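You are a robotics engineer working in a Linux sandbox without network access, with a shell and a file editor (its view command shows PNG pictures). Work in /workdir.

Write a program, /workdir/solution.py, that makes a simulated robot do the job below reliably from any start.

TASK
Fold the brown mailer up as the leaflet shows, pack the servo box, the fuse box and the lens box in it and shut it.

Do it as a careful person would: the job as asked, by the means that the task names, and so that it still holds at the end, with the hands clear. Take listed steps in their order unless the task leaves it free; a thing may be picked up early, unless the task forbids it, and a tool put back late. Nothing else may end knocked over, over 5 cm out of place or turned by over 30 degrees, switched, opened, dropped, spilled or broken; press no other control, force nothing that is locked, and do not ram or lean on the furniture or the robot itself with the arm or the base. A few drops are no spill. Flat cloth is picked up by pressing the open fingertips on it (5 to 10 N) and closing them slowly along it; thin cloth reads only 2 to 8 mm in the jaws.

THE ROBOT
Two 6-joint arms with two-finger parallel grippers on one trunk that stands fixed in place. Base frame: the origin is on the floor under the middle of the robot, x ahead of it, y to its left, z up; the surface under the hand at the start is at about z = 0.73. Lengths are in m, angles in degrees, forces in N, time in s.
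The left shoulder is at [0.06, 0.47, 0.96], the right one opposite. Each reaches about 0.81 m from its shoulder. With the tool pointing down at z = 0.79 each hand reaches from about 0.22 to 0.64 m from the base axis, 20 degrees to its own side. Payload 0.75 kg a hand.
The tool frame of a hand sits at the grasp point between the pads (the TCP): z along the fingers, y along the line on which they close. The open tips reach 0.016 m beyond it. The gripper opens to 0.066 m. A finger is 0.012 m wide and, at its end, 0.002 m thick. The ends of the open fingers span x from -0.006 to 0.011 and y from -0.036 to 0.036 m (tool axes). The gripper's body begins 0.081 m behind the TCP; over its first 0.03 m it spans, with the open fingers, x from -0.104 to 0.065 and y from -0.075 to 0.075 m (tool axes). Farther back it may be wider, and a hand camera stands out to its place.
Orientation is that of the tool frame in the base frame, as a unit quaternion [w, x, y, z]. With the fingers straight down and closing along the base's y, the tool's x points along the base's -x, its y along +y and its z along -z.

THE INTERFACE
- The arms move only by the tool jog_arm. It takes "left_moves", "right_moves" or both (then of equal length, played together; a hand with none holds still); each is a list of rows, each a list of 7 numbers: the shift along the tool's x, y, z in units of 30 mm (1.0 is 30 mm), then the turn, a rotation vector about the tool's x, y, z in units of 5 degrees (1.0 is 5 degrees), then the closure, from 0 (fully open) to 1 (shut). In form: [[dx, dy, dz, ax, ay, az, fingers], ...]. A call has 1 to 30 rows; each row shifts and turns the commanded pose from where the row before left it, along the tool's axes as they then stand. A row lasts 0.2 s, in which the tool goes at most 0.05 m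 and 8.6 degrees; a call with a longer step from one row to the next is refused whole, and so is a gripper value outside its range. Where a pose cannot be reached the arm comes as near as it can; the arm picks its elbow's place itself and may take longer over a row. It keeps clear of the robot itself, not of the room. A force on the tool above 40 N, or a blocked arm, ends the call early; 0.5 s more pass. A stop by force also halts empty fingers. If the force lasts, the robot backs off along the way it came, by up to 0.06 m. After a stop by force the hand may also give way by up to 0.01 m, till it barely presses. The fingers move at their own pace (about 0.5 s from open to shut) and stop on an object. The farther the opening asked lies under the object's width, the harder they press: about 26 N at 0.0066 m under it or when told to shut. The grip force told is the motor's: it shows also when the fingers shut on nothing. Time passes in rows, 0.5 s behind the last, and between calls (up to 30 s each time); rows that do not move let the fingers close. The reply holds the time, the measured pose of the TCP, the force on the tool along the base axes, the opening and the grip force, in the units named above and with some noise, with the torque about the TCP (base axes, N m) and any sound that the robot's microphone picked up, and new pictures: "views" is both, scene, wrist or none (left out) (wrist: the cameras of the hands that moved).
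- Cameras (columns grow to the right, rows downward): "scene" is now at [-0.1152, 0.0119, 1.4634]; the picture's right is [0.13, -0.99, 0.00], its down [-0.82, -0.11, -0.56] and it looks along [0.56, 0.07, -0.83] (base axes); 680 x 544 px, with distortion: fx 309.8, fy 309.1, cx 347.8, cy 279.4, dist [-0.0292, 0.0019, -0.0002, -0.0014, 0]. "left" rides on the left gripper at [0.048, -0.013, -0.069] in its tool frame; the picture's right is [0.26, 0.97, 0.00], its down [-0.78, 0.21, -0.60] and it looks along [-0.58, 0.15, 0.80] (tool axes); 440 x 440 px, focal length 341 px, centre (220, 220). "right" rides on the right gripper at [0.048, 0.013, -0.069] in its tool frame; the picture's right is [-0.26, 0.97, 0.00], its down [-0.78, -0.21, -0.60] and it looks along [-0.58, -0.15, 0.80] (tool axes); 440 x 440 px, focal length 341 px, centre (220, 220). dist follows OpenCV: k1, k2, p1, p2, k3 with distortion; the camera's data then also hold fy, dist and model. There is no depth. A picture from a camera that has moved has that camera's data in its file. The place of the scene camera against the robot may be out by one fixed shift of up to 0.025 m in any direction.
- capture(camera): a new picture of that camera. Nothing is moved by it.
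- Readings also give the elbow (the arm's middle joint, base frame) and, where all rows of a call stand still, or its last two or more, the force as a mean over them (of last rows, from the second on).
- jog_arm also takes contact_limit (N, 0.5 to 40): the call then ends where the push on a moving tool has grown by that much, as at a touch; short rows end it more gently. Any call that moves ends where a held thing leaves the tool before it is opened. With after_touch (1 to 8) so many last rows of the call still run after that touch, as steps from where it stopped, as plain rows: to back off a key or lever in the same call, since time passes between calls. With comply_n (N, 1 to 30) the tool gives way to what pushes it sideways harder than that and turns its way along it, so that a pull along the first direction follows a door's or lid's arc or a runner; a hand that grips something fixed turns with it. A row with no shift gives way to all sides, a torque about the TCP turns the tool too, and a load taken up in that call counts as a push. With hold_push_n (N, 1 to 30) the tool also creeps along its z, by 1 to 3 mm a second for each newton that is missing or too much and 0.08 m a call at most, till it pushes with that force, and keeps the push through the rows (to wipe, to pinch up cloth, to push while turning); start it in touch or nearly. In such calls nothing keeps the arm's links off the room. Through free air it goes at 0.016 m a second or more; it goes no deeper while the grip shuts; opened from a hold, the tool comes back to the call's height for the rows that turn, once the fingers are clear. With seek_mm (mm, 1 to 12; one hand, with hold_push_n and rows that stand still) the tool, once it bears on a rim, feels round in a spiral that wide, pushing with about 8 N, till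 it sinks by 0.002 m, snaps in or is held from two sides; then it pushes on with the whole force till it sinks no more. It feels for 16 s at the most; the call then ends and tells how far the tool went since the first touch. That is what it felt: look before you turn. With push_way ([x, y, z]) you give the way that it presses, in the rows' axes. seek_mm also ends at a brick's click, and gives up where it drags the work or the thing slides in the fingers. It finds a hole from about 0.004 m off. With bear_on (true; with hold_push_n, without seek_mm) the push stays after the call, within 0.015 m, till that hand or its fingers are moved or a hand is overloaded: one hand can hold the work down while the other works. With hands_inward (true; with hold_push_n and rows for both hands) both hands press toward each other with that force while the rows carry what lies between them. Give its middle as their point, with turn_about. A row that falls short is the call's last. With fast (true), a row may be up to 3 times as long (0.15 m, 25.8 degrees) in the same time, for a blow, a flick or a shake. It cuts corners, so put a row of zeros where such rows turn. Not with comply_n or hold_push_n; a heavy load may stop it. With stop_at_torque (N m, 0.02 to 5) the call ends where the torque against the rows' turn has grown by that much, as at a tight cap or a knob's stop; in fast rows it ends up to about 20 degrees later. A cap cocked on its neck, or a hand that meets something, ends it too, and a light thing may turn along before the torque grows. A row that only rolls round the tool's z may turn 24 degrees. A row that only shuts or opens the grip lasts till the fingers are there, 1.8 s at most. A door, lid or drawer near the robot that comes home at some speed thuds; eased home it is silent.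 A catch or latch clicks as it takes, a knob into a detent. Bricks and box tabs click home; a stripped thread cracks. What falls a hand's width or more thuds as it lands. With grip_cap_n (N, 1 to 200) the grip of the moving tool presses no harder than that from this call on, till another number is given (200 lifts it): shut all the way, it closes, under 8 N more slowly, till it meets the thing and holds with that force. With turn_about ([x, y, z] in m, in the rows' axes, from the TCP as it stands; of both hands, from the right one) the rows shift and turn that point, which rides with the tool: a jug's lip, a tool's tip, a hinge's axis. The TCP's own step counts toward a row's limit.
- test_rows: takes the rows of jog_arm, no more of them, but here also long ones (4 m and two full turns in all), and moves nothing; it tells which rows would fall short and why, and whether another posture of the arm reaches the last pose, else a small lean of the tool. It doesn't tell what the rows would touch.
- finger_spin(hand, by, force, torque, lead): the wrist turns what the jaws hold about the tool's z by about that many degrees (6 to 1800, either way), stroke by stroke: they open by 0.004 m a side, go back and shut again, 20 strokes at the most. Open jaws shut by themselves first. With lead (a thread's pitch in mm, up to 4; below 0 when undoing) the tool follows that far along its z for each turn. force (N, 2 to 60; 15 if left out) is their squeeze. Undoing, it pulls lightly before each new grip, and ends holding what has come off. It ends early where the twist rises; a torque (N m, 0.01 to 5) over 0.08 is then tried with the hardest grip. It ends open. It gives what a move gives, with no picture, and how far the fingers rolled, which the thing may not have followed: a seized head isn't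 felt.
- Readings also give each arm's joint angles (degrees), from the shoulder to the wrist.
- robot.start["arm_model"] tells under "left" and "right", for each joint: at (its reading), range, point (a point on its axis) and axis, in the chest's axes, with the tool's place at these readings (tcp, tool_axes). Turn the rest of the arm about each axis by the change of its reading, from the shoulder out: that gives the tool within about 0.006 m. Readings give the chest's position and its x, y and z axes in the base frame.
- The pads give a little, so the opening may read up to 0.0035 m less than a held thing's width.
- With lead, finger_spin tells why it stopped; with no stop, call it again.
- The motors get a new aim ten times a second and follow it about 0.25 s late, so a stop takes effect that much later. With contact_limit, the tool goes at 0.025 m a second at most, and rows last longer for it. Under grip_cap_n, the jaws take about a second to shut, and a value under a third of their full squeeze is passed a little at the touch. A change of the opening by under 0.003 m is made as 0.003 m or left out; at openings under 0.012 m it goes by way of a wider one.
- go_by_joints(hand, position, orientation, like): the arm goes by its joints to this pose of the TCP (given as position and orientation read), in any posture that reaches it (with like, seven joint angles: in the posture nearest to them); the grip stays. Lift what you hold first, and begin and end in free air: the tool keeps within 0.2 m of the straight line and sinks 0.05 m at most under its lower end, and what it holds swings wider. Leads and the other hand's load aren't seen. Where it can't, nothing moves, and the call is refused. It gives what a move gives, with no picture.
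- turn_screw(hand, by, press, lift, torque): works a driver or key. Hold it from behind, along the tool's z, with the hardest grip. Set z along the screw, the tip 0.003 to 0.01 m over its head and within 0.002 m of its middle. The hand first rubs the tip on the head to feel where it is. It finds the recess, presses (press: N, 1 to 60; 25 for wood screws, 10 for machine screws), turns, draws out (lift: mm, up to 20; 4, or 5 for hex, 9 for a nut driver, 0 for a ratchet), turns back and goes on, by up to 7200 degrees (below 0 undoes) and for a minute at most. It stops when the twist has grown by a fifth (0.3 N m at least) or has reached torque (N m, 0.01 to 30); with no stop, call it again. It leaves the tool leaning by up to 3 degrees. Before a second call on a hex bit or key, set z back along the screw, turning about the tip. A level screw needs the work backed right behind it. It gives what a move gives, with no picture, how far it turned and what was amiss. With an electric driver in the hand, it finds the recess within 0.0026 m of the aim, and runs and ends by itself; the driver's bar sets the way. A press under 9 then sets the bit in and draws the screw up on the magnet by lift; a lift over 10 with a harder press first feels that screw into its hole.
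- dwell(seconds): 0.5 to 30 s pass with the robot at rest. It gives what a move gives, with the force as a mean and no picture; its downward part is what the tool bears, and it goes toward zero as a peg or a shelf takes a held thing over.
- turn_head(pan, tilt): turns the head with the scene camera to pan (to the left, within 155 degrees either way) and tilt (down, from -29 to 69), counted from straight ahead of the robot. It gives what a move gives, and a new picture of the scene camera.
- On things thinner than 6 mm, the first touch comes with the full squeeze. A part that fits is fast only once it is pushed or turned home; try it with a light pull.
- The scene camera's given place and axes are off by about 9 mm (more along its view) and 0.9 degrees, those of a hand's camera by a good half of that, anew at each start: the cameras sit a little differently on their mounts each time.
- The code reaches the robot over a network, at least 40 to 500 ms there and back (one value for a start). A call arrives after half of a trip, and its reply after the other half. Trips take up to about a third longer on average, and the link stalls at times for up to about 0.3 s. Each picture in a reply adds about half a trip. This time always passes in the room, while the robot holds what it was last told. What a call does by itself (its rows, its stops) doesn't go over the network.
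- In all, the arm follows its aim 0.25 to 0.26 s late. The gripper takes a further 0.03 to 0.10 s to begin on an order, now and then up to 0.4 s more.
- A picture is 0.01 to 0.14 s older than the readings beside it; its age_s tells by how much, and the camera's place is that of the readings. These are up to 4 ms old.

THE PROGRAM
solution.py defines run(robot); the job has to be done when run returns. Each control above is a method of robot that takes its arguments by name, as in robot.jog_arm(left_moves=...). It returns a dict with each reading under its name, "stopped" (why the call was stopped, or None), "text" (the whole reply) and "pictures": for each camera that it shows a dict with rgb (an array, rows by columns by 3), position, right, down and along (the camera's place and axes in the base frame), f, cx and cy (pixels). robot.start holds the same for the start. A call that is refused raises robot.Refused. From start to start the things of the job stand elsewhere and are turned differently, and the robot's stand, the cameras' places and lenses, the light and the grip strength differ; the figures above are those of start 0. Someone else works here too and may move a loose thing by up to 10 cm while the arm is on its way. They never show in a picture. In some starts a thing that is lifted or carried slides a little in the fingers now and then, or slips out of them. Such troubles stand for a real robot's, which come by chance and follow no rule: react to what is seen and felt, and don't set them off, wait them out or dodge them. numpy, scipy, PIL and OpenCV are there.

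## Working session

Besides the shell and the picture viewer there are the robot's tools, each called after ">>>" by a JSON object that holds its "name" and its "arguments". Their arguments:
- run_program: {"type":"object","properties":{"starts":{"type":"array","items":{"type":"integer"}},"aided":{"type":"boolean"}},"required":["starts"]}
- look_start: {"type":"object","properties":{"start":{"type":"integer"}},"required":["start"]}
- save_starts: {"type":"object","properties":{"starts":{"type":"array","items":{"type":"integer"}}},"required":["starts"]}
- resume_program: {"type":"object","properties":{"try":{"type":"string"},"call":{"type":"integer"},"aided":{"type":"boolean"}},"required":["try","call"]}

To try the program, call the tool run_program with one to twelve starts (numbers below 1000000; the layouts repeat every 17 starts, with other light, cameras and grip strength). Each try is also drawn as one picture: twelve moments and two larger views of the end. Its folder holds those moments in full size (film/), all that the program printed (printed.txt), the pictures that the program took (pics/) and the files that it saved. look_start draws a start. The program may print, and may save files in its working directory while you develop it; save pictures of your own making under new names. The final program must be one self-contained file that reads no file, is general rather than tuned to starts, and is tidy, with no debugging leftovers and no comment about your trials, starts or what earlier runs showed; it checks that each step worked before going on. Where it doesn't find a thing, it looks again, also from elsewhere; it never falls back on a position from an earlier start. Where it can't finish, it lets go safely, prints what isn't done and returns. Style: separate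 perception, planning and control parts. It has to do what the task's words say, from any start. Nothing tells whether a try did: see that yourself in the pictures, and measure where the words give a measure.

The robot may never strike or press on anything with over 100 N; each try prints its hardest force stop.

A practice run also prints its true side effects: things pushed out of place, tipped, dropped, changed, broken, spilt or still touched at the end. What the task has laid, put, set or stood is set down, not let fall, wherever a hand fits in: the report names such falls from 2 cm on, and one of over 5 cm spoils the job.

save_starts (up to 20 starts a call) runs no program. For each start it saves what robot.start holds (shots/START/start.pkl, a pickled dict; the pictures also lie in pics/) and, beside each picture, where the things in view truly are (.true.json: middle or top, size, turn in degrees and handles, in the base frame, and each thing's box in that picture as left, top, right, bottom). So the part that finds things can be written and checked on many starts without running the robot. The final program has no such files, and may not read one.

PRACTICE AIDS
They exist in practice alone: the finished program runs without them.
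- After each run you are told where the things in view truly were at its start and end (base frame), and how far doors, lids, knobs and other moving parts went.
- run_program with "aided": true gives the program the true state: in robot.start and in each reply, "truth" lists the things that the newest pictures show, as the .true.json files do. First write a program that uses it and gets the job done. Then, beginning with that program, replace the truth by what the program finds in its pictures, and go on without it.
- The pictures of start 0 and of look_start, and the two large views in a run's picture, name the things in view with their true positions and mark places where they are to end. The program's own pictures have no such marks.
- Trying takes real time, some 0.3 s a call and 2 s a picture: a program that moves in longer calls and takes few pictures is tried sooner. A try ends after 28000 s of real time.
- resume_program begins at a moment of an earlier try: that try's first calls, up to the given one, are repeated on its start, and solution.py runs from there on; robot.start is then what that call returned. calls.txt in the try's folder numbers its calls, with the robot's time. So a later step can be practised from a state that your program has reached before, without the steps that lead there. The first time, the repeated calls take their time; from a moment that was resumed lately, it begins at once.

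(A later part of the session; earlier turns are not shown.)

```bash
cd /workdir; cat src/g_poses.py src/h_layout.py
```

```text
def pushing_pose(belief, hinge, angle, spot, axes, grip=1.0, finger=0, panel=None, folds=None):
    """The pose whose fingers hold a hinge at an angle by bearing on a panel's outer face.

    The fingertip is near `spot` (flat u, v in mm); where the finger's flank would meet the panel first,
    the hand stands back by that much.
    """
    panel = panel or hinge
    rotation, shift = belief.frames({**(folds or {}), hinge: angle})[panel]
    pose = at_tip(rotation @ vec(*spot, 0) * MM + shift, axes, grip, finger)
    flat = (finger_cloud(pose, finger) - shift) @ rotation
    intrusion = flat[beside_panel(panel, flat) < 1.5 * MM, 2].max(initial=0)
    return pose._replace(position=pose.position - intrusion * rotation[:, 2])


def inner_normal(belief, panel, folds):
    return belief.frames(folds)[panel][0][:, 2]


def anchor_pose(belief, hand):
    """Both open fingers on a flat side wall, which keeps the blank from sliding and from turning."""
    u = np.clip(284 - belief.point(0, SIDE[hand] * 180, 0)[0] / MM, 0, 38)
    return at_tip(belief.point(u, SIDE[hand] * 151, 5), belief.axes @ attitude(hand, 32, 0, -90), grip_for(min(66, 104 - 2 * u)))


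TowHold = namedtuple("TowHold", "panel u v angles")


def towing_pose(belief, hand, hold):
    """The fingertips together on a flat panel; the hand's attitude does not follow the mailer's."""
    return at_tip(belief.point(hold.u, SIDE[hand] * hold.v, 5), attitude(hand, *hold.angles), 0.94)


def carried(pose, start, end):
    """Where a hand that grips the mailer goes when that goes from one place to another."""
    return shifted(swung(pose, vec(*start[:2], 0), Z, np.degrees(end[2] - start[2])), vec(*(end - start)[:2], 0))


def towed(pose, start, end):
    """Where a hand goes when the spot under its fingertips goes with the mailer from one place to another."""
    spot = (pose.position + pose.axes @ TIP - vec(*start[:2], 0)) * (1, 1, 0)
    return shifted(pose, vec(*(end - start)[:2], 0) + turn(Z, end[2] - start[2]) @ spot - spot)


Nip = namedtuple("Nip", "panel spot finger tilt roll gap push squeeze")
NIP_LEVEL = -3.6  # the roll at which one finger stands on the card and the other just bears on the table


def nip_for(hand, part):
    """How a hand creases up a flat panel; `finger` is the one that stands on the card."""
    s = SIDE[hand]
    return {"inner": Nip(hand + " inner", (0, 216 * s), -s, 0, 42, 5, 15, 6),
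            "wing": Nip(hand + " wing", (184, 132.4 * s), -s, -28, 33, 8, 15, 6),
            "flat front": Nip("front", (-115.7, -35 * s), s, -12, 28, 3.5, 19, 11),
            "front": Nip("front", (-115.7, -35 * s), s, -25, 40, 3.5, 19, 12)}[part]


def nip_axes(outward, nip, roll):
    closing = -nip.finger * outward
    upright = np.array([np.cross(closing, -Z), closing, -Z]).T
    return rot(np.cross(outward, Z), roll) @ rot(closing, nip.tilt) @ upright


def tilt_rise(nip):
    """How much higher the middle of a tilted fingertip is than its lower corner."""
    return 5.75 * MM * abs(np.sin(np.radians(nip.tilt)))


def nip_pose(belief, nip, roll, opening=FULL_OPENING):
    """One finger stands on the card behind a hinge, the other at the panel's edge; a roll lifts that edge."""
    outward = belief.axes @ PANELS[nip.panel].outward
    foot = belief.point(*nip.spot, 3.3) - (FULL_OPENING - nip.gap * MM) * outward
    rise = tilt_rise(nip) + 2.5 * MM * np.sin(np.radians(roll))
    return at_tip(foot + Z * rise, nip_axes(outward, nip, roll), grip_for(opening / MM), nip.finger)


def curl_pose(belief, nip, start, angle):
    """The outer finger of the nip, turning the front wall over from the angle `start`."""
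    inward = belief.axes @ X
    roll, tilt, under = (np.interp(angle, (55, 90), ends)
                         for ends in ((0, -12), (nip.tilt, -18), (min(59 * np.sin(np.radians(start)) - 4, 18), 21)))
    downward, nip = rot(belief.axes @ Y, max(angle, 84 + roll)) @ inward, nip._replace(tilt=tilt)
    point = belief.point(*nip.spot, 0, "front", {"front": angle}) + under * MM * downward
    grip = np.interp(angle, (25, 80), (0, 0.5))
    return at_tip(point + Z * tilt_rise(nip), nip_axes(-inward, nip, roll), grip, -nip.finger)


def scoop_pose(belief, hand, v):
    """The hand leaning over, its lower finger on the table, to slide under a wing."""
    s = SIDE[hand]
    return at_tip(belief.point(184, s * v, 4.5), belief.axes @ attitude(hand, 52), 0.0, s)


def wing_hold_pose(belief, hand, back, grip=1.0):
    """The hand holding a wing while the back wall, and the lid with it, stand at an angle."""
    s, wing, along = SIDE[hand], hand + " wing", scoop_pose(belief, hand, 0).axes[:, 2]
    closing = -unit(np.cross(along, belief.axes @ rot(-Y, back) @ X))
    folds = {"back": back, wing: np.degrees(np.arctan(np.tan(np.radians(36)) * np.cos(np.radians(back))))}
    axes = np.array([np.cross(closing, along), closing, along]).T
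    pose = at_tip(belief.point(184, s * 110, 1.5, wing, folds), axes, grip, s)
    hinge = belief.point(184, s * 82, 1.5, wing, folds), belief.frames(folds)[wing][0] @ PANELS[wing].axis
    return swung(pose, *hinge, np.interp(back, (50, 100), (0, -12)))


def back_push_pose(belief, hand, angle):
    """Shut fingers turning the back wall by the tuck; at first the hand's bulk is turned away from the leaflet."""
    lean, spin = (np.interp(angle, (40, 75, 95, 135), values) for values in ((60, 45, 45, 20), (90, 0, 0, 0)))
    axes = belief.axes @ attitude(hand, lean, 0, spin)
    return pushing_pose(belief, "back", angle, (np.interp(angle, (60, 130), (235, 248)), SIDE[hand] * 55), axes, panel="tuck")


def ear_push_pose(belief, hand, wall, angle):
    """Shut fingers turning an ear in; that first draws its wall upright, and then pushes it back out."""
    share, pushed_out = angle / 150, 90 if wall in belief.settled else 68
    dragged = np.interp(angle, (0, 40, 90, 150), (belief.fold(wall), 90, 90, pushed_out))
    if wall == "front":
        u, angles = -77, (45 - 5 * share, 3 + 10 * share, -25)
    else:
        u, angles = 85, (53 - 10 * share, -1 - 32 * share, 40)
    axes = belief.axes @ attitude(hand, *angles)
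    return pushing_pose(belief, f"{hand} {wall} ear", angle, (u, SIDE[hand] * 128), axes, folds={wall: dragged})


UPRIGHT = 88  # the angle of front and back wall at which a side wall rolls freely over their ears


def floor_hold_pose(belief, hand):
    """The fingertips together on the floor, clear of the far side wall's swing."""
    return at_tip(belief.point(-4, SIDE[hand] * 22, 5), belief.axes @ attitude(hand, 15, -10, -90), 0.94)


def ear_span_pose(belief, hand, walls, start):
    """The fingers lying across the sloping tops of a side's two ears, like the keystone of an arch.

    Their opening then sets the angles `walls` of front and back wall, which stood at `start` when the fingers landed.
    """
    s, along = SIDE[hand], np.interp(np.mean(start), (60, 74), (45, 37))
    folds = dict(zip(("front", "back"), walls))
    front, back = (belief.point(way * (130.8 - 0.635 * along), s * (89.7 + along), 1.5, f"{hand} {wall} ear", folds)
                   for way, wall in zip((-1, 1), folds))
    run, _, rise = belief.axes.T @ (back - front)
    axes = belief.axes @ attitude(hand, 62, -np.degrees(np.arctan2(rise, run)), 90)
    return Pose((front + back) / 2 - axes @ vec(10.6, 0, 7) * MM, axes, grip_for(np.hypot(run, rise) / MM - 12.4))


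WALL_LIFTING = (  # outer, top and inner fold; the finger's reach past the inner hinge; lean, pitch, spin; opening; u; push
    (0, 0, 20, 48, 44, 0, 90, 40, 8, 0),
    (2, 3, 42, 48, 47, 0, 90, 40, 8, 1),
    (8, 6, 50, 46, 54, 0, 90, 40, 8, 1),
    (13, 7, 44, 22, 54, 0, 90, 40, 0, 1),
    (24, 7, 36, 19, 48, 0, 90, 40, 0, 2),
    (48, 8, 34, 20, 45, 0, 90, 40, 0, 2),
    (88, 8, 34, 22, 40, 0, 90, 40, 0, 2),
    (62, 4, 28, 22, 42, 0, 90, 40, 0, 1),
    (40, 0, 20, 22, 44, 0, 90, 40, 0, 0))
WALL_ROLLING = (
    (90, 6, 34, 3.7, 12, -19, 180, 34, 8, 3),
    (91, 40, 38, 3.7, 8, -22, 180, 34, 8, 9),
    (91, 68, 38, 5, 3, -24, 180, 34, 8, 7),
    (91, 88, 42, 8, 0, -24, 180, 34, 8, 4),
    (90, 94, 48, 27, 0, -24, 180, 38, 8, 2),
    (90, 96, 60, 52, 0, -24, 180, 38, 8, 1))


def wall_hinges(hand):
    return [f"{hand} {part}" for part in ("outer", "top", "inner")]


def side_ears(hand):
    return [f"{hand} front ear", f"{hand} back ear"]


def locked_folds(hand):
    """The angles at which a locked side wall holds itself, its ears and the walls that they hang on."""
    return dict(zip(wall_hinges(hand) + side_ears(hand) + ["front", "back"], (90, 86, 94, 90, 90, 89, 90)))


def lifting_keys(belief, hand):
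    """Key values for sliding a finger under a side wall's edge, swinging the wall up and letting it spring back."""
    keys = np.array(WALL_LIFTING, float)
    keys[0, :3] = [belief.fold(name) for name in wall_hinges(hand)] - vec(0, 0, 3)
    keys[1:7, :3] = np.maximum(keys[1:7, :3], keys[0, :3] + (0, 0, 12))
    return keys


def rolling_keys(belief, hand):
    """Key values for pushing a half-raised side wall upright and rolling it over its ears."""
    folds, keys = vec(*map(belief.fold, wall_hinges(hand))), np.array(WALL_ROLLING, float)
    if folds[1:].sum() > 66:
        return clawing_keys(folds)
    keys[:4, 1:3] = np.maximum(keys[:4, 1:3], folds[1:])
    rising = np.repeat(keys[:1], 2, 0)
    rising[:, :3] = folds, (folds + keys[0, :3]) / 2
    slope = rising[:, 0] + np.minimum(rising[:, 1:3].sum(1), 35)
    for column, values in zip((4, 5, 6), ((36, 26, 17, 12), (-3, -8, -14, -19), (115, 135, 160, 180))):
        rising[:, column] = np.interp(slope, (60, 75, 100, 130), values)
    return np.vstack([rising, keys])


def clawing_keys(folds):
    """Key values for a wall that is curled already: the outer finger raises it and the inner one folds it down."""
    low, upright = vec(-12, 38, -7, 126, 66, -22, 1), vec(-12, 12, -19, 180, 45, 8, 2)
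    stages = [(outer, *between_keys([low, upright], np.interp(outer, (45, 90), (0, 1)))) for outer in np.linspace(folds[0], 90, 3)]
    stages += [(90, -28, 4, -24, 180, 40, 8, 2), (90, -46, 0, -24, 180, 34, 8, 2)]
    return np.array([(outer, *folds[1:], *rest) for outer, *rest in stages])


def wall_pose(belief, hand, keys):
    """The finger that lifts a side wall or rolls it over its ears, and the direction in which it pushes."""
    *angles, reach, lean, pitch, spin, opening, u, _ = keys
    folds, s = dict(zip(wall_hinges(hand), angles)), SIDE[hand]
    panel, finger = (hand + " inner", s) if reach > 0 else (hand + " outer", -s)
    axes = belief.axes @ attitude(hand, lean, pitch, spin)
    pose = pushing_pose(belief, panel, folds[panel], (u, s * (159 + reach)), axes, grip_for(opening), finger, folds=folds)
    return off_table(pose, 1.5 * MM), inner_normal(belief, panel, folds)


def over_wall_pose(belief, hand, u, v, z, opening):
    return at_tip(belief.point(u, SIDE[hand] * v, z), belief.axes @ attitude(hand, 0, -24, 180), grip_for(opening))


def wall_pinch_pose(belief, hand, opening):
    """The jaws round a rolled side wall at this opening, the outer finger at the outer wall."""
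    return over_wall_pose(belief, hand, 8, 94.5 - opening / 2, 12, opening)


def inside_hold_pose(belief, hand, box):
    """Shut fingers on a packed box, which holds the mailer down."""
    spot = box.place + belief.axes @ vec(*{"left": (-6, -10), "right": (8, 8)}[hand], 0) * MM
    return at_tip(spot + Z * (BOX_HEIGHT + 2 * MM), belief.axes @ attitude(hand, 0, -29, 180))


def wall_hold_pose(belief, hand):
    """One finger on top of a side wall, the hand leaning out of the lid's way."""
    s = SIDE[hand]
    return at_tip(belief.point(0, s * 89.5, 62.3), belief.axes @ attitude(hand, 55), 0.55, -s)


def tuck_hold_pose(belief, hand, angle, grip=1.0):
    point = belief.point(256, SIDE[hand] * 58, 1.5, "tuck", {"tuck": angle})
    return at_tip(point, belief.axes @ attitude(hand, 72, -angle, -90), grip)


def wing_pose(belief, hand, angle):
    """One finger behind the lid, the other folding a wing toward it."""
    s, opening = SIDE[hand], np.interp(angle, (0, 100, 120, 140, 160, 175), (52, 48, 41, 30, 19, 9))
    axes = belief.axes @ attitude(hand, 70, 0, -90)
    return pushing_pose(belief, hand + " wing", angle, (172, s * 120), axes, grip_for(opening), s)


def crease_pose(belief, hand, lid, tuck):
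    """The fingers on the root of the tuck, drawing the lid forward."""
    share = np.clip((lid + tuck - 60) / 116, 0, 1)
    axes = belief.axes @ attitude(hand, 35 - 28 * share, -5 - 44 * share)
    return pushing_pose(belief, "tuck", tuck, (238.5, -SIDE[hand] * 30), axes, 0.94, folds={"lid": lid})


def straddle_pose(belief, hand, lid, tuck, reach=31):
    """One finger on the tuck and one on the lid, astride their crease."""
    s, opening = SIDE[hand], 2 * reach * np.cos(np.radians(tuck / 2)) + 3.3
    axes = belief.axes @ attitude(hand, 12, 90 - lid - tuck / 2, 90)
    return pushing_pose(belief, "tuck", tuck, (225.5 + reach, -s * 30), axes, grip_for(opening), -s, folds={"lid": lid})


def lid_press_pose(belief, hand, lid, opening=52, pitch=-12):
    s, axes = SIDE[hand], belief.axes @ attitude(hand, 12, pitch, 90)
    return pushing_pose(belief, "lid", lid, (194.5, -s * 30), axes, grip_for(opening), s)


def work_places(bay):
    """Where the mailer is to lie (x, y, yaw): while it is flat, and once its back wall is up.

    That is a little to one side, since the hand on that side has to reach right across it.
    """
    y = np.clip(0.02 if bay.right > -0.3 else -0.02, bay.right + 0.245, bay.left - 0.33)
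    return vec(min(0.28, bay.far - 0.29), y, 0), vec(0.38, y, 0)


def hand_for(y):
    return "left" if y > 0 else "right"


def supposed(belief, place, folds=()):
    """The belief with the mailer at another place and, where given, with other folds."""
    other = belief.copy()
    other.x[POSE] = place
    for name in folds:
        other.x[FOLD[name]] = np.radians(folds[name])
    return other


def lies_at(belief, place, distance, degrees):
    off = belief.x[POSE] - place
    return np.hypot(*off[:2]) < distance and abs(off[2]) < np.radians(degrees)


def tow_holds(belief, hand):
    spots = [(hand + " outer", 0, 135), (hand + " outer", 40, 135), (hand + " outer", 20, 132), (hand + " outer", 0, 122),
             (hand + " back ear", 86, 118), (hand + " wing", 175, 105), ("lid", 190, 55), ("back", 86, 55), ("floor", 0, 55)]
    return [TowHold(*spot, angles) for spot in spots if all(abs(belief.fold(name)) < 4 for name in lineage(spot[0]))
            for angles in ((32, 0, -90), (25, 0, 0), (15, 15, 90), (25, 25, -90), (15, -15, 90), (20, 10, 0))]


def tow_plan(belief, obstacles_with, place):
    """A hold on the mailer for each hand, and how far toward a place they can tow it."""
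    def poses(hand, hold):
        return [above(towing_pose(belief, hand, hold))] + [towing_pose(step, hand, hold) for step in way]

    def fits(hand, hold):
        return all(around[hand].room_at(pose, table=False) > 7 * MM
                   for around, pose in zip(obstacles[:1] + obstacles, poses(hand, hold)))

    def apart(holds):
        return all(cKDTree(body_cloud(left)).query(body_cloud(right))[0].min() > 0.03
                   for left, right in zip(*map(poses, SIDE, holds)))

    start = belief.x[POSE]
    for share in (1, 0.5, 0.25):
        way = [supposed(belief, start + k * share * (place - start)) for k in (0, 0.25, 0.5, 0.75, 1)]
        obstacles = [obstacles_with(belief=step) for step in way]
        options = [[hold for hold in tow_holds(belief, hand) if fits(hand, hold)] for hand in SIDE]
        for holds in itertools.product(*options):
            if apart(holds):
                return dict(zip(SIDE, holds)), way[-1].x[POSE]
    raise NoWay("the hands cannot reach the mailer to tow it")


FLAT_WORK_ROOM = ((-30, 30, -245, 245), (150, 218, 130, 245))  # rectangles of u and v; v counts toward the lead hand
UPRIGHT_WORK_ROOM = ((-170, 62, -225, 225), (-110, 100, -172, 172), (-25, 65, -260, 260))


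def lead_hand(bay):
    """The hand that reaches best over the middle of the work."""
    return hand_for(work_places(bay)[0][1])


def work_room(bay, place, rectangles):
    """The outlines of the room that the hands need on the table round the mailer."""
    scale = vec(1, SIDE[lead_hand(bay)]) * MM
    return [place[:2] + np.array([(u0, v0), (u1, v0), (u1, v1), (u0, v1)]) * scale for u0, u1, v0, v1 in rectangles]


def swept_room(belief, place):
    """The outlines that the mailer's low panels pass through on the way to a place."""
    return [outline[:, :2] for step in np.linspace(belief.x[POSE], place, 12)
            for outline in panel_outlines(supposed(belief, step).frames()).values()
            if outline[:, 2].min() < TABLE + 0.025]


class Zones:
    """Parts of the table that are to be free of boxes."""

    def __init__(self, outlines):
        self.grid = TableMap(2 * MM, (0, -0.6), (0.8, 1.3))
        free = np.ones(self.grid.places.shape[:2], np.uint8)
        for outline in outlines:
            cv2.fillPoly(free, [self.cells(outline)[:, ::-1].astype(np.int32)], 0)
        self.distance = cv2.distanceTransform(free, cv2.DIST_L2, 5) * self.grid.cell

    def cells(self, points):
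        return np.round((points[:, :2] - self.grid.places[0, 0]) / self.grid.cell).astype(int)

    def gap(self, box):
        return self.distance[tuple(self.cells(box_rim(box)).T)].min()


def box_rim(box):
    shares = np.array([(a, b, 0) for a in (-0.5, -0.25, 0, 0.25, 0.5) for b in (-0.5, 0, 0.5)])
    return box.place + (shares * BOX_SIZE[box.name]) @ rot(Z, box.yaw).T


Grasp = namedtuple("Grasp", "hand quarter tilt")  # with an even quarter turn the jaws span the box's width
GRASPS = list(itertools.starmap(Grasp, itertools.product(SIDE, range(4), (0, 10, 18, 26, -12, -24))))
HOVER = 0.07
SLOTS = {"servo": (6, -32, 0), "fuse": (26, 25, 90), "lens": (-19, 25, 90)}  # u, v, yaw
OPEN_BOX = {"front": 90, "back": 90, **{f"{side} {part}": 90 for side in SIDE
                                        for part in ("front ear", "back ear", "outer", "top", "inner")}}


def grasp_width(box, grasp):
    return BOX_SIZE[box.name][1 - grasp.quarter % 2]


def grasp_pose(box, grasp, play=18):
    """The hand round a box with its jaws `play` millimetres wider than the box."""
    axes = rot(Z, box.yaw + 90 * grasp.quarter) @ DOWN @ rot(Y, grasp.tilt)
    return at_tip(box.place + 7 * MM * Z, axes, grip_for(grasp_width(box, grasp) / MM + play))


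def hover_pose(box, grasp):
    """From where the hand's camera looks at a box that it is to grip or has set down."""
    pose = grasp_pose(box, grasp)
    return shifted(pose, -HOVER * pose.axes[:, 2])


def way_in(box, grasp, inside):
    """From where a box is lowered to its place, and to where the hand backs off."""
    pose = grasp_pose(box, grasp, 5)
    return shifted(pose, -0.085 * pose.axes[:, 2] if inside else 0.03 * Z)


def slot(belief, name):
    u, v, yaw = SLOTS[name]
    return Box(name, belief.point(u, v, CARD / MM), np.degrees(belief.x[2]) + yaw)


def is_packed(belief, box):
    """Whether a box stands in the mailer, clear of where the tuck and the wings go."""
    return np.all(np.abs((box_rim(box) - belief.point(6, 0, 0)) @ belief.axes[:, :2]) < vec(52, 74) * MM)


def rated_grasps(box, obstacles, grasps=GRASPS):
    """The grasps that fit round a box where it stands, each with the room that it has."""
    rated = {}
    for grasp in grasps:
        pose = grasp_pose(box, grasp)
        room = min(obstacles[grasp.hand].room_at(stop, table=False) for stop in (pose, shifted(pose, 0.03 * Z), hover_pose(box, grasp)))
        if room > 4 * MM:
            rated[grasp] = min(room, (FULL_OPENING - grasp_width(box, grasp)) / 2)
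    return rated


def best_transfer(grasps, target, obstacles, inside):
    """Of some rated grasps, the one with the most room for setting the box down at a target: (grasp, target) or None.

    The target may come back turned by half a turn.
    """
    best, most = None, 2 * MM
    for (grasp, room), half_turn in itertools.product(grasps.items(), (0, 180)):
        turned = target._replace(yaw=target.yaw + half_turn)
        for pose in (grasp_pose(turned, grasp, 5), way_in(turned, grasp, inside)):
            room = min(room, 0.02, obstacles[grasp.hand].room_at(pose, table=False)) if room > most else room
        if room > most:
            best, most = (grasp, turned), room
    return best


def parking_plan(box, grasps, bay, obstacles, zones, later, target, packing_obstacles):
    """A grasp and a place outside some zones for a box, or None.

    Near places are preferred, those outside the zones `later`, and those from which one grasp takes the box to its target.
    """
    packing = [grasp for grasp in GRASPS if best_transfer({grasp: 1}, target, packing_obstacles, True)]
    places = [Box(box.name, vec(x, y, TABLE), yaw) for x in np.arange(bay.far - 0.03, 0.22, -0.0125)
              for y in np.arange(bay.right + 0.032, bay.left - 0.02, 0.0125) for yaw in (0, 90, 45, 135)]
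    costed = [(np.linalg.norm(place.place - box.place) + 0.3 * bool(later and later.gap(place) < 6 * MM), place)
              for place in places if within_bay(bay, box_rim(place)) and zones.gap(place) > 6 * MM]
    best, least = None, np.inf
    for cost, place in sorted(costed, key=lambda item: item[0]):
        if cost < min(least, 0.75) and abs(place.place[1] - box.place[1]) < 0.3:
            cost += 0 if rated_grasps(place, packing_obstacles, packing) else 0.2 if later else np.inf
            transfer = cost < least and best_transfer(grasps, place, obstacles, False)
            if transfer:
                best, least = transfer, cost
    return best


def within_bay(bay, points):
    return np.all((points[:, :2] > (0.2, bay.right + 0.012)) & (points[:, :2] < (bay.far - 0.008, bay.left)))
```

```bash
cd /workdir; cat src/k_control.py
```

```text
# ----------------------------------------------------------------------------
# Control
# ----------------------------------------------------------------------------

SAG_PER_METRE = np.radians([0, 2.65, 1.3, 5.5, 5.5, 0])
UNLOADED_PLAY = np.radians([0.3, 0.22, 0.29, 0.22, 0.13, 0.34])
JOINT_STIFFNESS = vec(55, 265, 227, 37, 37, 10)
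JOINT_ENDS = np.radians([(-174.5, -103.5, 2.5, -174.5, -104.5, -174.5), (174.5, 69.5, 177.5, 174.5, 125.5, 174.5)])


def sag_at(hand, joints):
    """How far the hand's weight turns each joint."""
    tool, axes, pivots, directions = chain(hand, joints)
    return SAG_PER_METRE * (directions * np.cross(tool - 0.12 * axes[:, 2] - pivots, -Z)).sum(1)


def blend(a, b, share):
    swing = from_rotvec(share * to_rotvec(a.axes.T @ b.axes))
    return Pose(a.position + share * (b.position - a.position), a.axes @ swing, b.grip)


def steps_between(a, b, step, step_angle):
    angle = np.degrees(np.linalg.norm(to_rotvec(a.axes.T @ b.axes)))
    return max(1, int(np.ceil(max(np.linalg.norm(b.position - a.position) / step, angle / step_angle) - 1e-6)))


def subdivide(paths, step, step_angle):
    """The paths of one or two hands, cut together into short steps; their first poses are left out."""
    length = max(len(path) for path in paths.values())
    paths = {hand: path + path[-1:] * (length - len(path)) for hand, path in paths.items()}
    fine = {hand: [] for hand in paths}
    for k in range(1, length):
        count = max(steps_between(path[k - 1], path[k], step, step_angle) for path in paths.values())
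        for hand, path in paths.items():
            fine[hand] += [blend(path[k - 1], path[k], (i + 1) / count) for i in range(count)]
    return fine


def jog_row(a, b):
    shift = a.axes.T @ (b.position - a.position) / 0.03
    swing = np.degrees(to_rotvec(a.axes.T @ b.axes)) / 5
    return [float(value) for value in (*shift, *swing, b.grip)]


class Arm:
    """What an arm was last told: the true pose wanted, and the command that makes up for its errors.

    `push` is the force that the hand is to exert at `pusher`, a point in the tool's frame.
    """

    def __init__(self, hand, goal, command, joints):
        self.hand, self.goal, self.command, self.joints = hand, goal, command, joints
        self.slack, self.push, self.pusher = np.zeros(6), np.zeros(3), TIP
        self.carrying = False

    def command_for(self, pose, belief):
        zeros, foot = belief.x[ZEROS[self.hand]], belief.x[FOOT[self.hand]]
        true = inverse_kinematics(self.hand, pose.position - foot, pose.axes, self.joints + zeros)
        if true is None:
            raise NoWay(f"the {self.hand} arm cannot reach {np.round(pose.position, 3)}")
        tool, axes, pivots, directions = chain(self.hand, true)
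        torques = (directions * np.cross(tool + axes @ self.pusher - pivots, self.push)).sum(1)
        joints, sag = true - zeros + torques / JOINT_STIFFNESS, sag_at(self.hand, true)
        play = UNLOADED_PLAY + 0.42 * np.abs(sag)
        self.slack = np.clip(self.slack + 6 * (joints - self.joints), -play, play)
        self.joints, self.goal = joints, pose
        wanted = joints + self.slack - sag
        allowed = np.clip(wanted, *JOINT_ENDS)
        if np.abs(wanted - allowed).max() > np.radians(4):
            raise NoWay(f"a joint of the {self.hand} arm is at its end")
        return Pose(*chain(self.hand, allowed)[:2], pose.grip)


class Rig:
    """Moves the hands in true coordinates, with the calibration held in the belief."""

    def __init__(self, robot):
        self.robot, self.reply, self.belief, self.arms = robot, robot.start, Belief(), {}
        self.clicks, self.last_moved = 0, "left"
        for hand in SIDE:
            self.resync(hand, self.resting_command(hand, 0.0))

    def call(self, name, **arguments):
        try:
            reply = getattr(self.robot, name)(**arguments)
        except self.robot.Refused as refusal:
            raise Failure(f"{name} was refused ({refusal})") from refusal
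        self.clicks += str(reply.get("heard")).count("click")
        self.reply = {**self.reply, "pictures": {}, "heard": None, **reply}
        return self.reply

    def resting_command(self, hand, grip):
        """The command that keeps an arm where it is; a stop leaves both arms with theirs."""
        joints = read_joints(self.reply, hand)
        return Pose(*chain(hand, joints - 0.8 * sag_at(hand, joints))[:2], grip)

    def resync(self, hand, command):
        """Takes the arm to be where it is wanted, under a given command."""
        self.arms[hand] = Arm(hand, self.pose(hand, command.grip), command, read_joints(self.reply, hand))

    def pose(self, hand, grip=None):
        tool = self.belief.arm(hand, read_joints(self.reply, hand))[:2]
        return Pose(*tool, self.arms[hand].goal.grip if grip is None else grip)

    def goal(self, hand):
        return self.arms[hand].goal

    def opening(self, hand):
        return self.reply[hand + "_gripper_width"]

    def grips(self, hand):
        return self.goal(hand).grip == 1 and self.opening(hand) > MM

    def tip(self, hand, finger=0):
        position, axes, _ = self.pose(hand)
        return position + axes @ (TIP + Y * finger * self.opening(hand) / 2)

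    def torque(self, hand):
        return vec(*self.reply[hand + "_wrist_torque"])

    def lag(self, hand):
        return self.pose(hand).position - self.goal(hand).position

    def jump(self, hand, pose):
        """Goes by the joints to a pose in free air; the wrist is then unwound and the command is known exactly."""
        x, y, z, w = map(float, Rotation.from_matrix(pose.axes).as_quat())
        self.call("go_by_joints", hand=hand, position=pose.position.tolist(), orientation=[w, x, y, z],
                  like=joint_readings(hand, upright_joints(hand, pose.position, pose.axes)))
        self.resync(hand, pose._replace(grip=self.goal(hand).grip))

    def move(self, paths, step=0.03, step_angle=6.5, hold=0, **options):
        """Moves one or both hands along straight lines through poses."""
        wanted = subdivide({h: [self.goal(h)] + list(path) for h, path in paths.items()}, step, step_angle)
        arms = {h: copy.copy(self.arms[h]) for h in paths}
        commands = {h: [arms[h].command_for(pose, self.belief) for pose in path] for h, path in wanted.items()}
        self.arms.update(arms)
        self.follow({h: path + path[-1:] * hold for h, path in commands.items()}, options)

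    def follow(self, commands, options):
        while any(commands.values()):
            commands = subdivide({h: [self.arms[h].command] + path for h, path in commands.items()}, 0.048, 8.4)
            played = self.play({h: path[:30] for h, path in commands.items()}, options)
            commands = {h: path[played:] for h, path in commands.items()}

    def play(self, commands, options):
        """Sends one call's worth of commands and tells how many of them were carried out."""
        rows = {h + "_moves": [jog_row(a, b) for a, b in zip([self.arms[h].command] + path, path)]
                for h, path in commands.items()}
        reply = self.call("jog_arm", **rows, **options)
        row = re.search(r"stopped in row (\d+)", reply["text"])
        played = int(row.group(1)) if row else max(len(path) for path in commands.values())
        for hand, path in commands.items():
            self.arms[hand].command, self.last_moved = path[played - 1], hand
        stop = reply["stopped"] or ("out of reach" if "out of reach" in reply["text"] else "")
        if "left the tool" in stop and not any(self.arms[hand].carrying for hand in commands):
            self.take_up_again()
        elif stop:
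            for hand in SIDE:
                self.resync(hand, self.resting_command(hand, self.arms[hand].command.grip))
            raise Failure(f"a move was cut short ({stop})")
        return played

    def take_up_again(self):
        """Restores the commands after a harmless stop."""
        commands = {hand: [arm.command] for hand, arm in self.arms.items()}
        for hand, arm in self.arms.items():
            arm.command = self.resting_command(hand, arm.command.grip)
        self.follow(commands, {})

    def go(self, hand, *poses, **options):
        self.move({hand: poses}, **options)

    def shift(self, hand, by, **options):
        self.go(hand, shifted(self.goal(hand), by), **options)

    def grip(self, hand, grip, hold=2, **options):
        self.go(hand, self.goal(hand)._replace(grip=grip), hold=hold, **options)

    def land(self, hand, pose, step=0.004, **options):
        """Goes slowly to a nearby pose, making up for how far the hand now is beside its goal."""
        self.go(hand, shifted(pose, -self.lag(hand) * (1, 1, 0)), step=step, **options)

    def back_out(self, hand, distance, **options):
        self.shift(hand, -distance * self.goal(hand).axes[:, 2], **options)

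    def exert(self, hand, force, finger=0, at=TIP):
        """Sets the force that a point of a finger is to exert in the moves that follow."""
        self.arms[hand].push = np.zeros(3) + force
        self.arms[hand].pusher = at + Y * finger * self.opening(hand) / 2

    def press(self, hand, force, finger=0):
        """Makes a hand push down with a force where it stands; 0 lets go."""
        start = self.arms[hand].push
        for share in (0.4, 1.0) if force else (1.0,):
            self.exert(hand, start + share * (-Z * force - start), finger)
            self.go(hand, self.goal(hand))

    def pressing(self, hand):
        return self.arms[hand].push.any()

    def wait(self, seconds):
        for waited in range(0, seconds, 30):
            self.call("dwell", seconds=min(30, seconds - waited))

    def view(self, camera):
        return View(camera, self.call("capture", camera=camera))
```

```bash
cd /workdir; cat src/m_skills.py
```

```text
FREE_GRIP = {"grip_cap_n": 200}
TOWING_PUSH = 11


class Skills:
    """Looking, travelling and holding: what all steps of the job are made of."""

    def __init__(self, robot):
        self.rig = Rig(robot)
        self.belief = self.rig.belief
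        self.bay, self.boxes, self.last_views = None, {}, {}
        self.failed_grasps = {name: [] for name in BOX_SIZE}
        self.former = {}  # the angles that folds had before the latest work on them

    def view(self, camera):
        self.last_views[camera] = self.rig.view(camera)
        return self.last_views[camera]

    def look(self, *hands, slip=0.7 * MM, earlier=()):
        """Updates the belief from the scene camera and some hands' cameras; the mailer may have moved by `slip`."""
        self.belief.unsettle(slip, 0.7)
        outcome = updated(self.belief, [*map(self.view, ("scene", *hands)), *earlier], self.former)
        self.belief.adopt(outcome.belief)
        return outcome

    def visit_vantage(self, hand, hinges, prior, earlier):
        """Takes a hand's camera, if it can, to where it sees some hinges best, from another side than `earlier`."""
        joints = {h: read_joints(self.rig.reply, h) for h in SIDE}
        view = self.last_views[hand].imagined(joints, {h: self.rig.opening(h) for h in SIDE})
        doubtful = self.belief.copy()
        doubtful.cov = prior.cov
        for pose in best_vantages(doubtful, self.obstacles(hand), view, hinges, earlier)[:6]:
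            with contextlib.suppress(NoWay):
                self.travel(hand, pose, hold=2)
                return True
        return False

    def measure(self, hand, hinges, least=2):
        """Looks at some hinges till their angles are known; where there is room, from at least so many sides."""
        prior, views = self.belief.copy(), []
        while len(views) < 4 and self.visit_vantage(hand, hinges, prior, views):
            self.belief.adopt(prior)
            missed = self.look(hand, slip=3 * MM, earlier=views).missed
            views.append(self.last_views[hand])
            if all(self.belief.knows(name) and len(views) >= least + (name in missed) for name in hinges):
                break
        if not all(map(self.belief.knows, hinges)):
            raise Failure(f"the {hinges[0]} part is not to be seen")
        self.former = {}

    def obstacles(self, hand, belief=None, without=None, load=(), other_at_home=False):
        other = OTHER[hand]
        pose = home(other) if other_at_home else self.rig.pose(other)
        clouds = [box_cloud(box) for box in self.boxes.values() if box.name != without]
        clouds.append(arm_cloud(other, upright_joints(other, pose.position, pose.axes), pose.grip))
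        return Obstacles(hand, (belief or self.belief).frames(), self.bay, np.vstack(clouds), load)

    def both_obstacles(self, **options):
        """The obstacles for each hand while the other is at home."""
        return {hand: self.obstacles(hand, other_at_home=True, **options) for hand in SIDE}

    def travel(self, hand, goal, **options):
        if self.rig.pressing(hand):
            self.retire(hand)
        route = plan_route(self.obstacles(hand), self.rig.goal(hand), goal, waypoints(self.belief, hand))
        self.rig.go(hand, *route, **options)

    def approach(self, hand, plan, back=0.06):
        """Travels to just before the pose that plan() gives, looks again from there, and moves in."""
        for _ in range(3):
            pose = off_table(plan())
            self.travel(hand, above(pose, back), hold=2, **FREE_GRIP)
            self.look(hand)
            if np.linalg.norm(off_table(plan()).position - pose.position) < 0.012:
                pose = off_table(plan())
                self.rig.go(hand, above(pose, back), pose)
                return
        raise Failure("the mailer does not stay in its place")

    def retire(self, hand, back=0.06):
        """Lifts a hand off what it bears on or holds."""
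        self.rig.exert(hand, 0)
        if self.rig.grips(hand):
            self.rig.grip(hand, grip_for(self.rig.opening(hand) / MM + 20), **FREE_GRIP)
        pose = self.rig.goal(hand)
        self.rig.go(hand, shifted(pose, 8 * MM * Z), above(pose, back))

    def go_home(self, hand):
        if np.linalg.norm(self.rig.goal(hand).position - home(hand).position) > 0.03:
            self.travel(hand, home(hand), **FREE_GRIP)

    def let_go(self):
        """Frees both hands from wherever a step has left them, and takes them home."""
        for hand in (self.rig.last_moved, OTHER[self.rig.last_moved]):
            self.rig.exert(hand, 0)
            with contextlib.suppress(Failure):
                if self.rig.tip(hand)[2] < TABLE + 0.2:
                    self.rig.grip(hand, grip_for(self.rig.opening(hand) / MM + 10), **FREE_GRIP)
                    self.rig.shift(hand, 0.012 * Z, hold=1)
                    self.rig.back_out(hand, 0.06, step=0.012)
            with contextlib.suppress(Failure):
                self.travel(hand, home(hand), **FREE_GRIP)
            self.rig.jump(hand, home(hand))

    def recover(self):
        """Lets go after a mishap, and sees where the mailer is and how the folds stand that were being worked on."""
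        self.let_go()
        before = self.belief.copy()
        doubtful = [name for name in HINGES if before.leeway(name) > 5]
        self.look(slip=0.01)
        for name in doubtful:
            self.belief.expect(name, before.fold(name), before.leeway(name))
        for hand in SIDE:
            hinges = [name for name in doubtful if self.nearest_hand(name) == hand]
            if hinges:
                with contextlib.suppress(Failure):
                    self.measure(hand, hinges)
                self.go_home(hand)

    def nearest_hand(self, panel="floor"):
        return hand_for(self.belief.middle(panel)[1])

    def ensure(self, aim, done, act, tries=3):
        """Acts till an aim is seen to be reached; after a mishap the hands let go and all is looked at anew."""
        for _ in range(tries):
            if done():
                return
            try:
                act()
            except Failure as failure:
                print(f"While trying to {aim}: {failure}.")
                self.recover()
        if not done():
            raise Failure(f"could not {aim}")

    @contextlib.contextmanager
    def folding(self, outcomes):
        """Work on hinges: afterwards they are expected at the given (angle, spread), or after a mishap anywhere."""
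        before = {name: self.belief.fold(name) for name in outcomes}
        self.former = {name: angle for name, angle in before.items() if abs(outcomes[name][0] - angle) > 12}
        try:
            yield
        except Failure:
            for name, (angle, spread) in outcomes.items():
                self.belief.expect(name, (angle + before[name]) / 2, max(spread, abs(angle - before[name]) / 3))
            raise
        for name, (angle, spread) in outcomes.items():
            self.belief.expect(name, angle, spread)

    def bear_on(self, hand, plan, force, finger=0, back=0.06):
        """Sets fingertips on the place that plan() gives and keeps pressing there."""
        if not self.rig.pressing(hand):
            self.approach(hand, lambda: shifted(plan(), 8 * MM * Z), back)
            self.rig.land(hand, plan())
            self.rig.press(hand, force, finger)

    def anchor(self, hand):
        """Holds the blank down with both fingers, rocking the hand till they bear alike."""
        rig = self.rig
        if not rig.pressing(hand):
            self.bear_on(hand, lambda: anchor_pose(self.belief, hand), 20)
            self.belief.doubt(hand + " inner", 4)
            for _ in range(4):
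                pose = rig.goal(hand)
                axis = unit(np.cross(pose.axes[:, 1], Z))
                torque = rig.torque(hand) @ axis
                if abs(torque) < 0.22:
                    break
                rig.go(hand, swung(pose, pose.position + pose.axes @ TIP, axis, np.clip(0.8 * torque, -0.6, 0.6)), hold=2)

    def tow(self, place):
        """Slides the mailer toward a place under a fingertip of each hand."""
        rig = self.rig
        holds, place = tow_plan(self.belief, self.both_obstacles, place)
        for hand in SIDE:
            self.go_home(hand)
        for hand, hold in holds.items():
            self.bear_on(hand, lambda: towing_pose(self.belief, hand, hold), TOWING_PUSH)
        start, offsets = self.belief.x[POSE].copy(), {hand: np.zeros(3) for hand in SIDE}
        held = {hand: rig.goal(hand)._replace(position=rig.pose(hand).position) for hand in SIDE}
        self.belief.x[POSE] = place
        self.belief.loosen(POSE, (5 * MM, 5 * MM, 0.04))
        for leg in np.split(np.linspace(start, place, 11)[1:], (4, 7, 9)):
            paths = {hand: [towed(held[hand], start, step) for step in leg] for hand in SIDE}
            for hand, path in paths.items():
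                rig.exert(hand, TOWING_PUSH * (0.33 * unit(path[-1].position - rig.pose(hand).position) - Z))
            rig.move({hand: [shifted(pose, offsets[hand]) for pose in paths[hand]] for hand in SIDE}, step=0.008)
            for hand, path in paths.items():
                offsets[hand] += 0.8 * (path[-1].position - rig.pose(hand).position) * (1, 1, 0)
        for hand in SIDE:
            rig.exert(hand, -TOWING_PUSH * Z)
        rig.move({hand: [shifted(rig.goal(hand), rig.lag(hand))] for hand in SIDE})
        for hand in SIDE:
            self.retire(hand)
        self.look(*SIDE)

    def bend(self, hand, hinge, top, pose, panel, force, seconds):
        """Pushes a hinge over to an angle, holds it there till the crease has set, and eases off."""
        rig = self.rig

        def normal(angle):
            return inner_normal(self.belief, panel, {hinge: angle})

        def short_of(angle):
            return shifted(pose(angle), -0.012 * normal(angle))

        self.approach(hand, lambda: short_of(self.belief.fold(hinge)))
        angles = np.linspace(self.belief.fold(hinge), top, 2 + int((top - self.belief.fold(hinge)) / 6))
        try:
            for part in np.array_split(angles, 2):
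                rig.exert(hand, force * normal(part[-1]))
                rig.go(hand, *map(pose, part), step=0.012, step_angle=3)
            rig.wait(seconds)
        finally:
            reached = min(angles, key=lambda angle: np.linalg.norm(pose(angle).position - rig.goal(hand).position))
            end = max(angles[0], 0.55 * reached - 15)
            rig.exert(hand, 0)
            rig.go(hand, *map(pose, np.linspace(reached, end, 6)), short_of(end), step=0.015)
        self.retire(hand)


class Boxes(Skills):
    """Finding and moving the small boxes."""

    def standing_height(self, place):
        frames, point = self.belief.frames(), vec(*place[:2], TABLE + CARD)[None]
        return CARD if min(panel_gap(frames, name, point) for name in PANELS) < 2 * MM else 0.0

    def sight_box(self, hand, name, near):
        """Updates a box's place from a hand's camera; tells whether the box is near that place."""
        box = fit_box(self.belief, self.view(hand), name, near, self.standing_height(near))
        if box and box.place[1] < self.bay.left + 0.08:
            self.boxes[name] = box
            return True
        return False

    def inspect(self, name, near):
        """Looks closely at a place where a box may be."""
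        target = vec(*near[:2], TABLE + BOX_HEIGHT)
        hands = sorted(SIDE, key=lambda hand: np.linalg.norm(target - SHOULDER[hand]))
        for hand, spin in itertools.product(hands[:1 + (abs(near[1]) < 0.1)], (0, 150)):
            pose = vantage_near(self.obstacles(hand), target, 0.2, 0, -20 * (spin > 0) + 20 * (spin == 0), spin, 0.025)
            if pose is not None:
                with contextlib.suppress(NoWay):
                    self.travel(hand, pose, hold=2)
                    if self.sight_box(hand, name, target):
                        return True
        return False

    def search_views(self):
        """Views of the bay: the scene camera's with the arms out of its way, then the hands' from above."""
        for hand in SIDE:
            self.go_home(hand)
        yield self.view("scene")
        middle = (self.bay.left + self.bay.right) / 2
        for hand, x, y in itertools.product(SIDE, (0.27, 0.46), (0.22, 0.05)):
            pose = vantage_near(self.obstacles(hand), vec(x, middle + SIDE[hand] * y, TABLE), 0.32, 0, 10, 90)
            if pose is not None:
                self.go_home(OTHER[hand])
                self.travel(hand, pose, hold=2)
                yield self.view(hand)

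    def find_box(self, name):
        last, tried = self.boxes.pop(name, None), []
        centre = last.place[:2] if last else vec(0.38, (self.bay.left + self.bay.right) / 2)
        for view in self.search_views():
            spots = spot_boxes(self.belief, view, name, self.bay)
            for spot in sorted(spots, key=lambda spot: np.linalg.norm(spot - centre) + (spot[1] > self.bay.left)):
                taken = [box.place[:2] for box in self.boxes.values()]
                if all(np.linalg.norm(spot - other) > 0.015 for other in tried + taken):
                    if self.inspect(name, spot):
                        return
                    tried.append(spot)
        raise Failure(f"the {name} box is not to be seen")

    def box(self, name):
        if name not in self.boxes:
            self.find_box(name)
        return self.boxes[name]

    def check_boxes(self, names):
        """Finds those of some boxes again that the scene camera does not show where they were."""
        view = self.view("scene")
        for name in names:
            box = self.boxes.get(name)
            spots = spot_boxes(self.belief, view, name, self.bay)
            if box is None or not (any(np.linalg.norm(spot - box.place[:2]) < 0.015 for spot in spots)
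                                   or self.inspect(name, box.place)):
                self.find_box(name)

    def grasps(self, name):
        """The grasps for a box; for one at the bay's border they may reach over it."""
        box = self.box(name)
        grasps = rated_grasps(box, self.both_obstacles(without=name))
        if not grasps:
            self.bay.clearings.append(box.place)
            grasps = rated_grasps(box, self.both_obstacles(without=name))
        return {grasp: room / (1 + self.failed_grasps[name].count(grasp)) for grasp, room in grasps.items()}

    def holds(self, hand, width):
        return width - 4.5 * MM < self.rig.opening(hand) < width + 2 * MM

    def pick(self, name, grasp):
        """Grips a box, if it is still where the grasp was planned; tells whether it does."""
        rig, hand, planned = self.rig, grasp.hand, self.boxes[name]
        self.go_home(OTHER[hand])
        self.travel(hand, hover_pose(planned, grasp), hold=2, **FREE_GRIP)
        if not self.sight_box(hand, name, planned.place):
            self.find_box(name)
            return False
        turned = wrap(self.boxes[name].yaw - planned.yaw, 180)
        box = self.boxes[name] = self.boxes[name]._replace(yaw=planned.yaw + turned)
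        if abs(turned) > 8 or np.linalg.norm(box.place - planned.place) > 8 * MM:
            return False
        pose = grasp_pose(box, grasp)
        rig.go(hand, shifted(pose, 0.025 * Z), hold=1)
        rig.land(hand, pose, step=0.006, hold=1)
        if rig.lag(hand)[2] < 4 * MM:
            rig.grip(hand, 1.0, hold=4, grip_cap_n=15)
            if self.holds(hand, grasp_width(box, grasp)):
                return True
            rig.grip(hand, pose.grip, **FREE_GRIP)
        rig.go(hand, shifted(pose, 0.025 * Z), hover_pose(box, grasp))
        return False

    def transfer(self, name, grasp, target, inside=False):
        """Carries a box, low over the table, to a target and sees where it has come to stand."""
        self.failed_grasps[name].append(tuple(grasp))
        if not self.pick(name, grasp):
            return
        rig, hand, box = self.rig, grasp.hand, self.boxes[name]
        offset = (rig.pose(hand).position - grasp_pose(box, grasp).position) @ rig.goal(hand).axes * (1, 0, 1)
        held, over, down = (shifted(pose, pose.axes @ offset)._replace(grip=1.0)
                            for pose in (grasp_pose(box, grasp), way_in(target, grasp, inside), grasp_pose(target, grasp)))
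        obstacles = self.obstacles(hand, without=name, load=(box_cloud(box) - held.position) @ held.axes)
        stops = [shifted(held, 0.025 * Z), over]
        beside = shifted(down, self.belief.point(-20, SIDE[hand] * 160, 28) - target.place)
        if inside and obstacles.room_at(beside) > CLEARANCE:
            stops.insert(1, beside)
        try:
            route = [pose for a, b in zip(stops, stops[1:])
                     for pose in plan_route(obstacles, a, b, waypoints(self.belief, hand))]
            rig.arms[hand].carrying = True
            rig.go(hand, stops[0], step=0.012)
            rig.go(hand, *route, hold=2)
            if not self.holds(hand, grasp_width(box, grasp)):
                raise Failure(f"the {name} box has slipped out")
            rig.go(hand, shifted(down, -0.028 * down.axes[:, 2]), step=0.015, hold=1)
            rig.land(hand, shifted(down, 6 * MM * Z), step=0.008, hold=1)
            rig.land(hand, down, step=0.003, hold=1)
            if rig.lag(hand)[2] > 5 * MM:
                raise Failure(f"the {name} box does not go down into its place")
        except Failure:
            del self.boxes[name]
            if rig.arms[hand].carrying and self.holds(hand, grasp_width(box, grasp)):
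                rig.go(hand, *plan_route(obstacles, rig.goal(hand), stops[0], waypoints(self.belief, hand)), hold=1)
                rig.land(hand, held, hold=1)
            raise
        finally:
            rig.arms[hand].carrying = False
        self.boxes[name], self.failed_grasps[name] = target, []
        rig.grip(hand, grasp_pose(target, grasp, 5).grip, **FREE_GRIP)
        rig.go(hand, way_in(target, grasp, inside), *([] if inside else [hover_pose(target, grasp)]), step=0.02, hold=2)
        if not (self.sight_box(hand, name, target.place) or self.inspect(name, target.place)):
            self.find_box(name)

    def park(self, names, zones, later=None):
        """Moves one of some boxes out of some zones, if it may be to where it is no hindrance later and easy to pack."""
        packing = supposed(self.belief, work_places(self.bay)[1], OPEN_BOX) if later else self.belief
        for name in names:
            plan = parking_plan(self.box(name), self.grasps(name), self.bay, self.both_obstacles(without=name), zones, later,
                                slot(packing, name), self.both_obstacles(belief=packing, without=name))
            if plan:
                return self.transfer(name, *plan)
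        raise NoWay(f"no free place for the {' or '.join(names)} box")

    def make_room(self, needed, later):
        """Clears the outlines `needed` of boxes, and as far as there is room also those needed `later`."""
        def standing_in(zones):
            return [name for name in BOX_SIZE if zones.gap(self.box(name)) < 2 * MM]

        needed, later = Zones(needed), Zones(later)
        self.check_boxes(BOX_SIZE)
        self.ensure("move the boxes out of the way", lambda: not standing_in(needed),
                    lambda: self.park(standing_in(needed), needed, later), tries=8)
```

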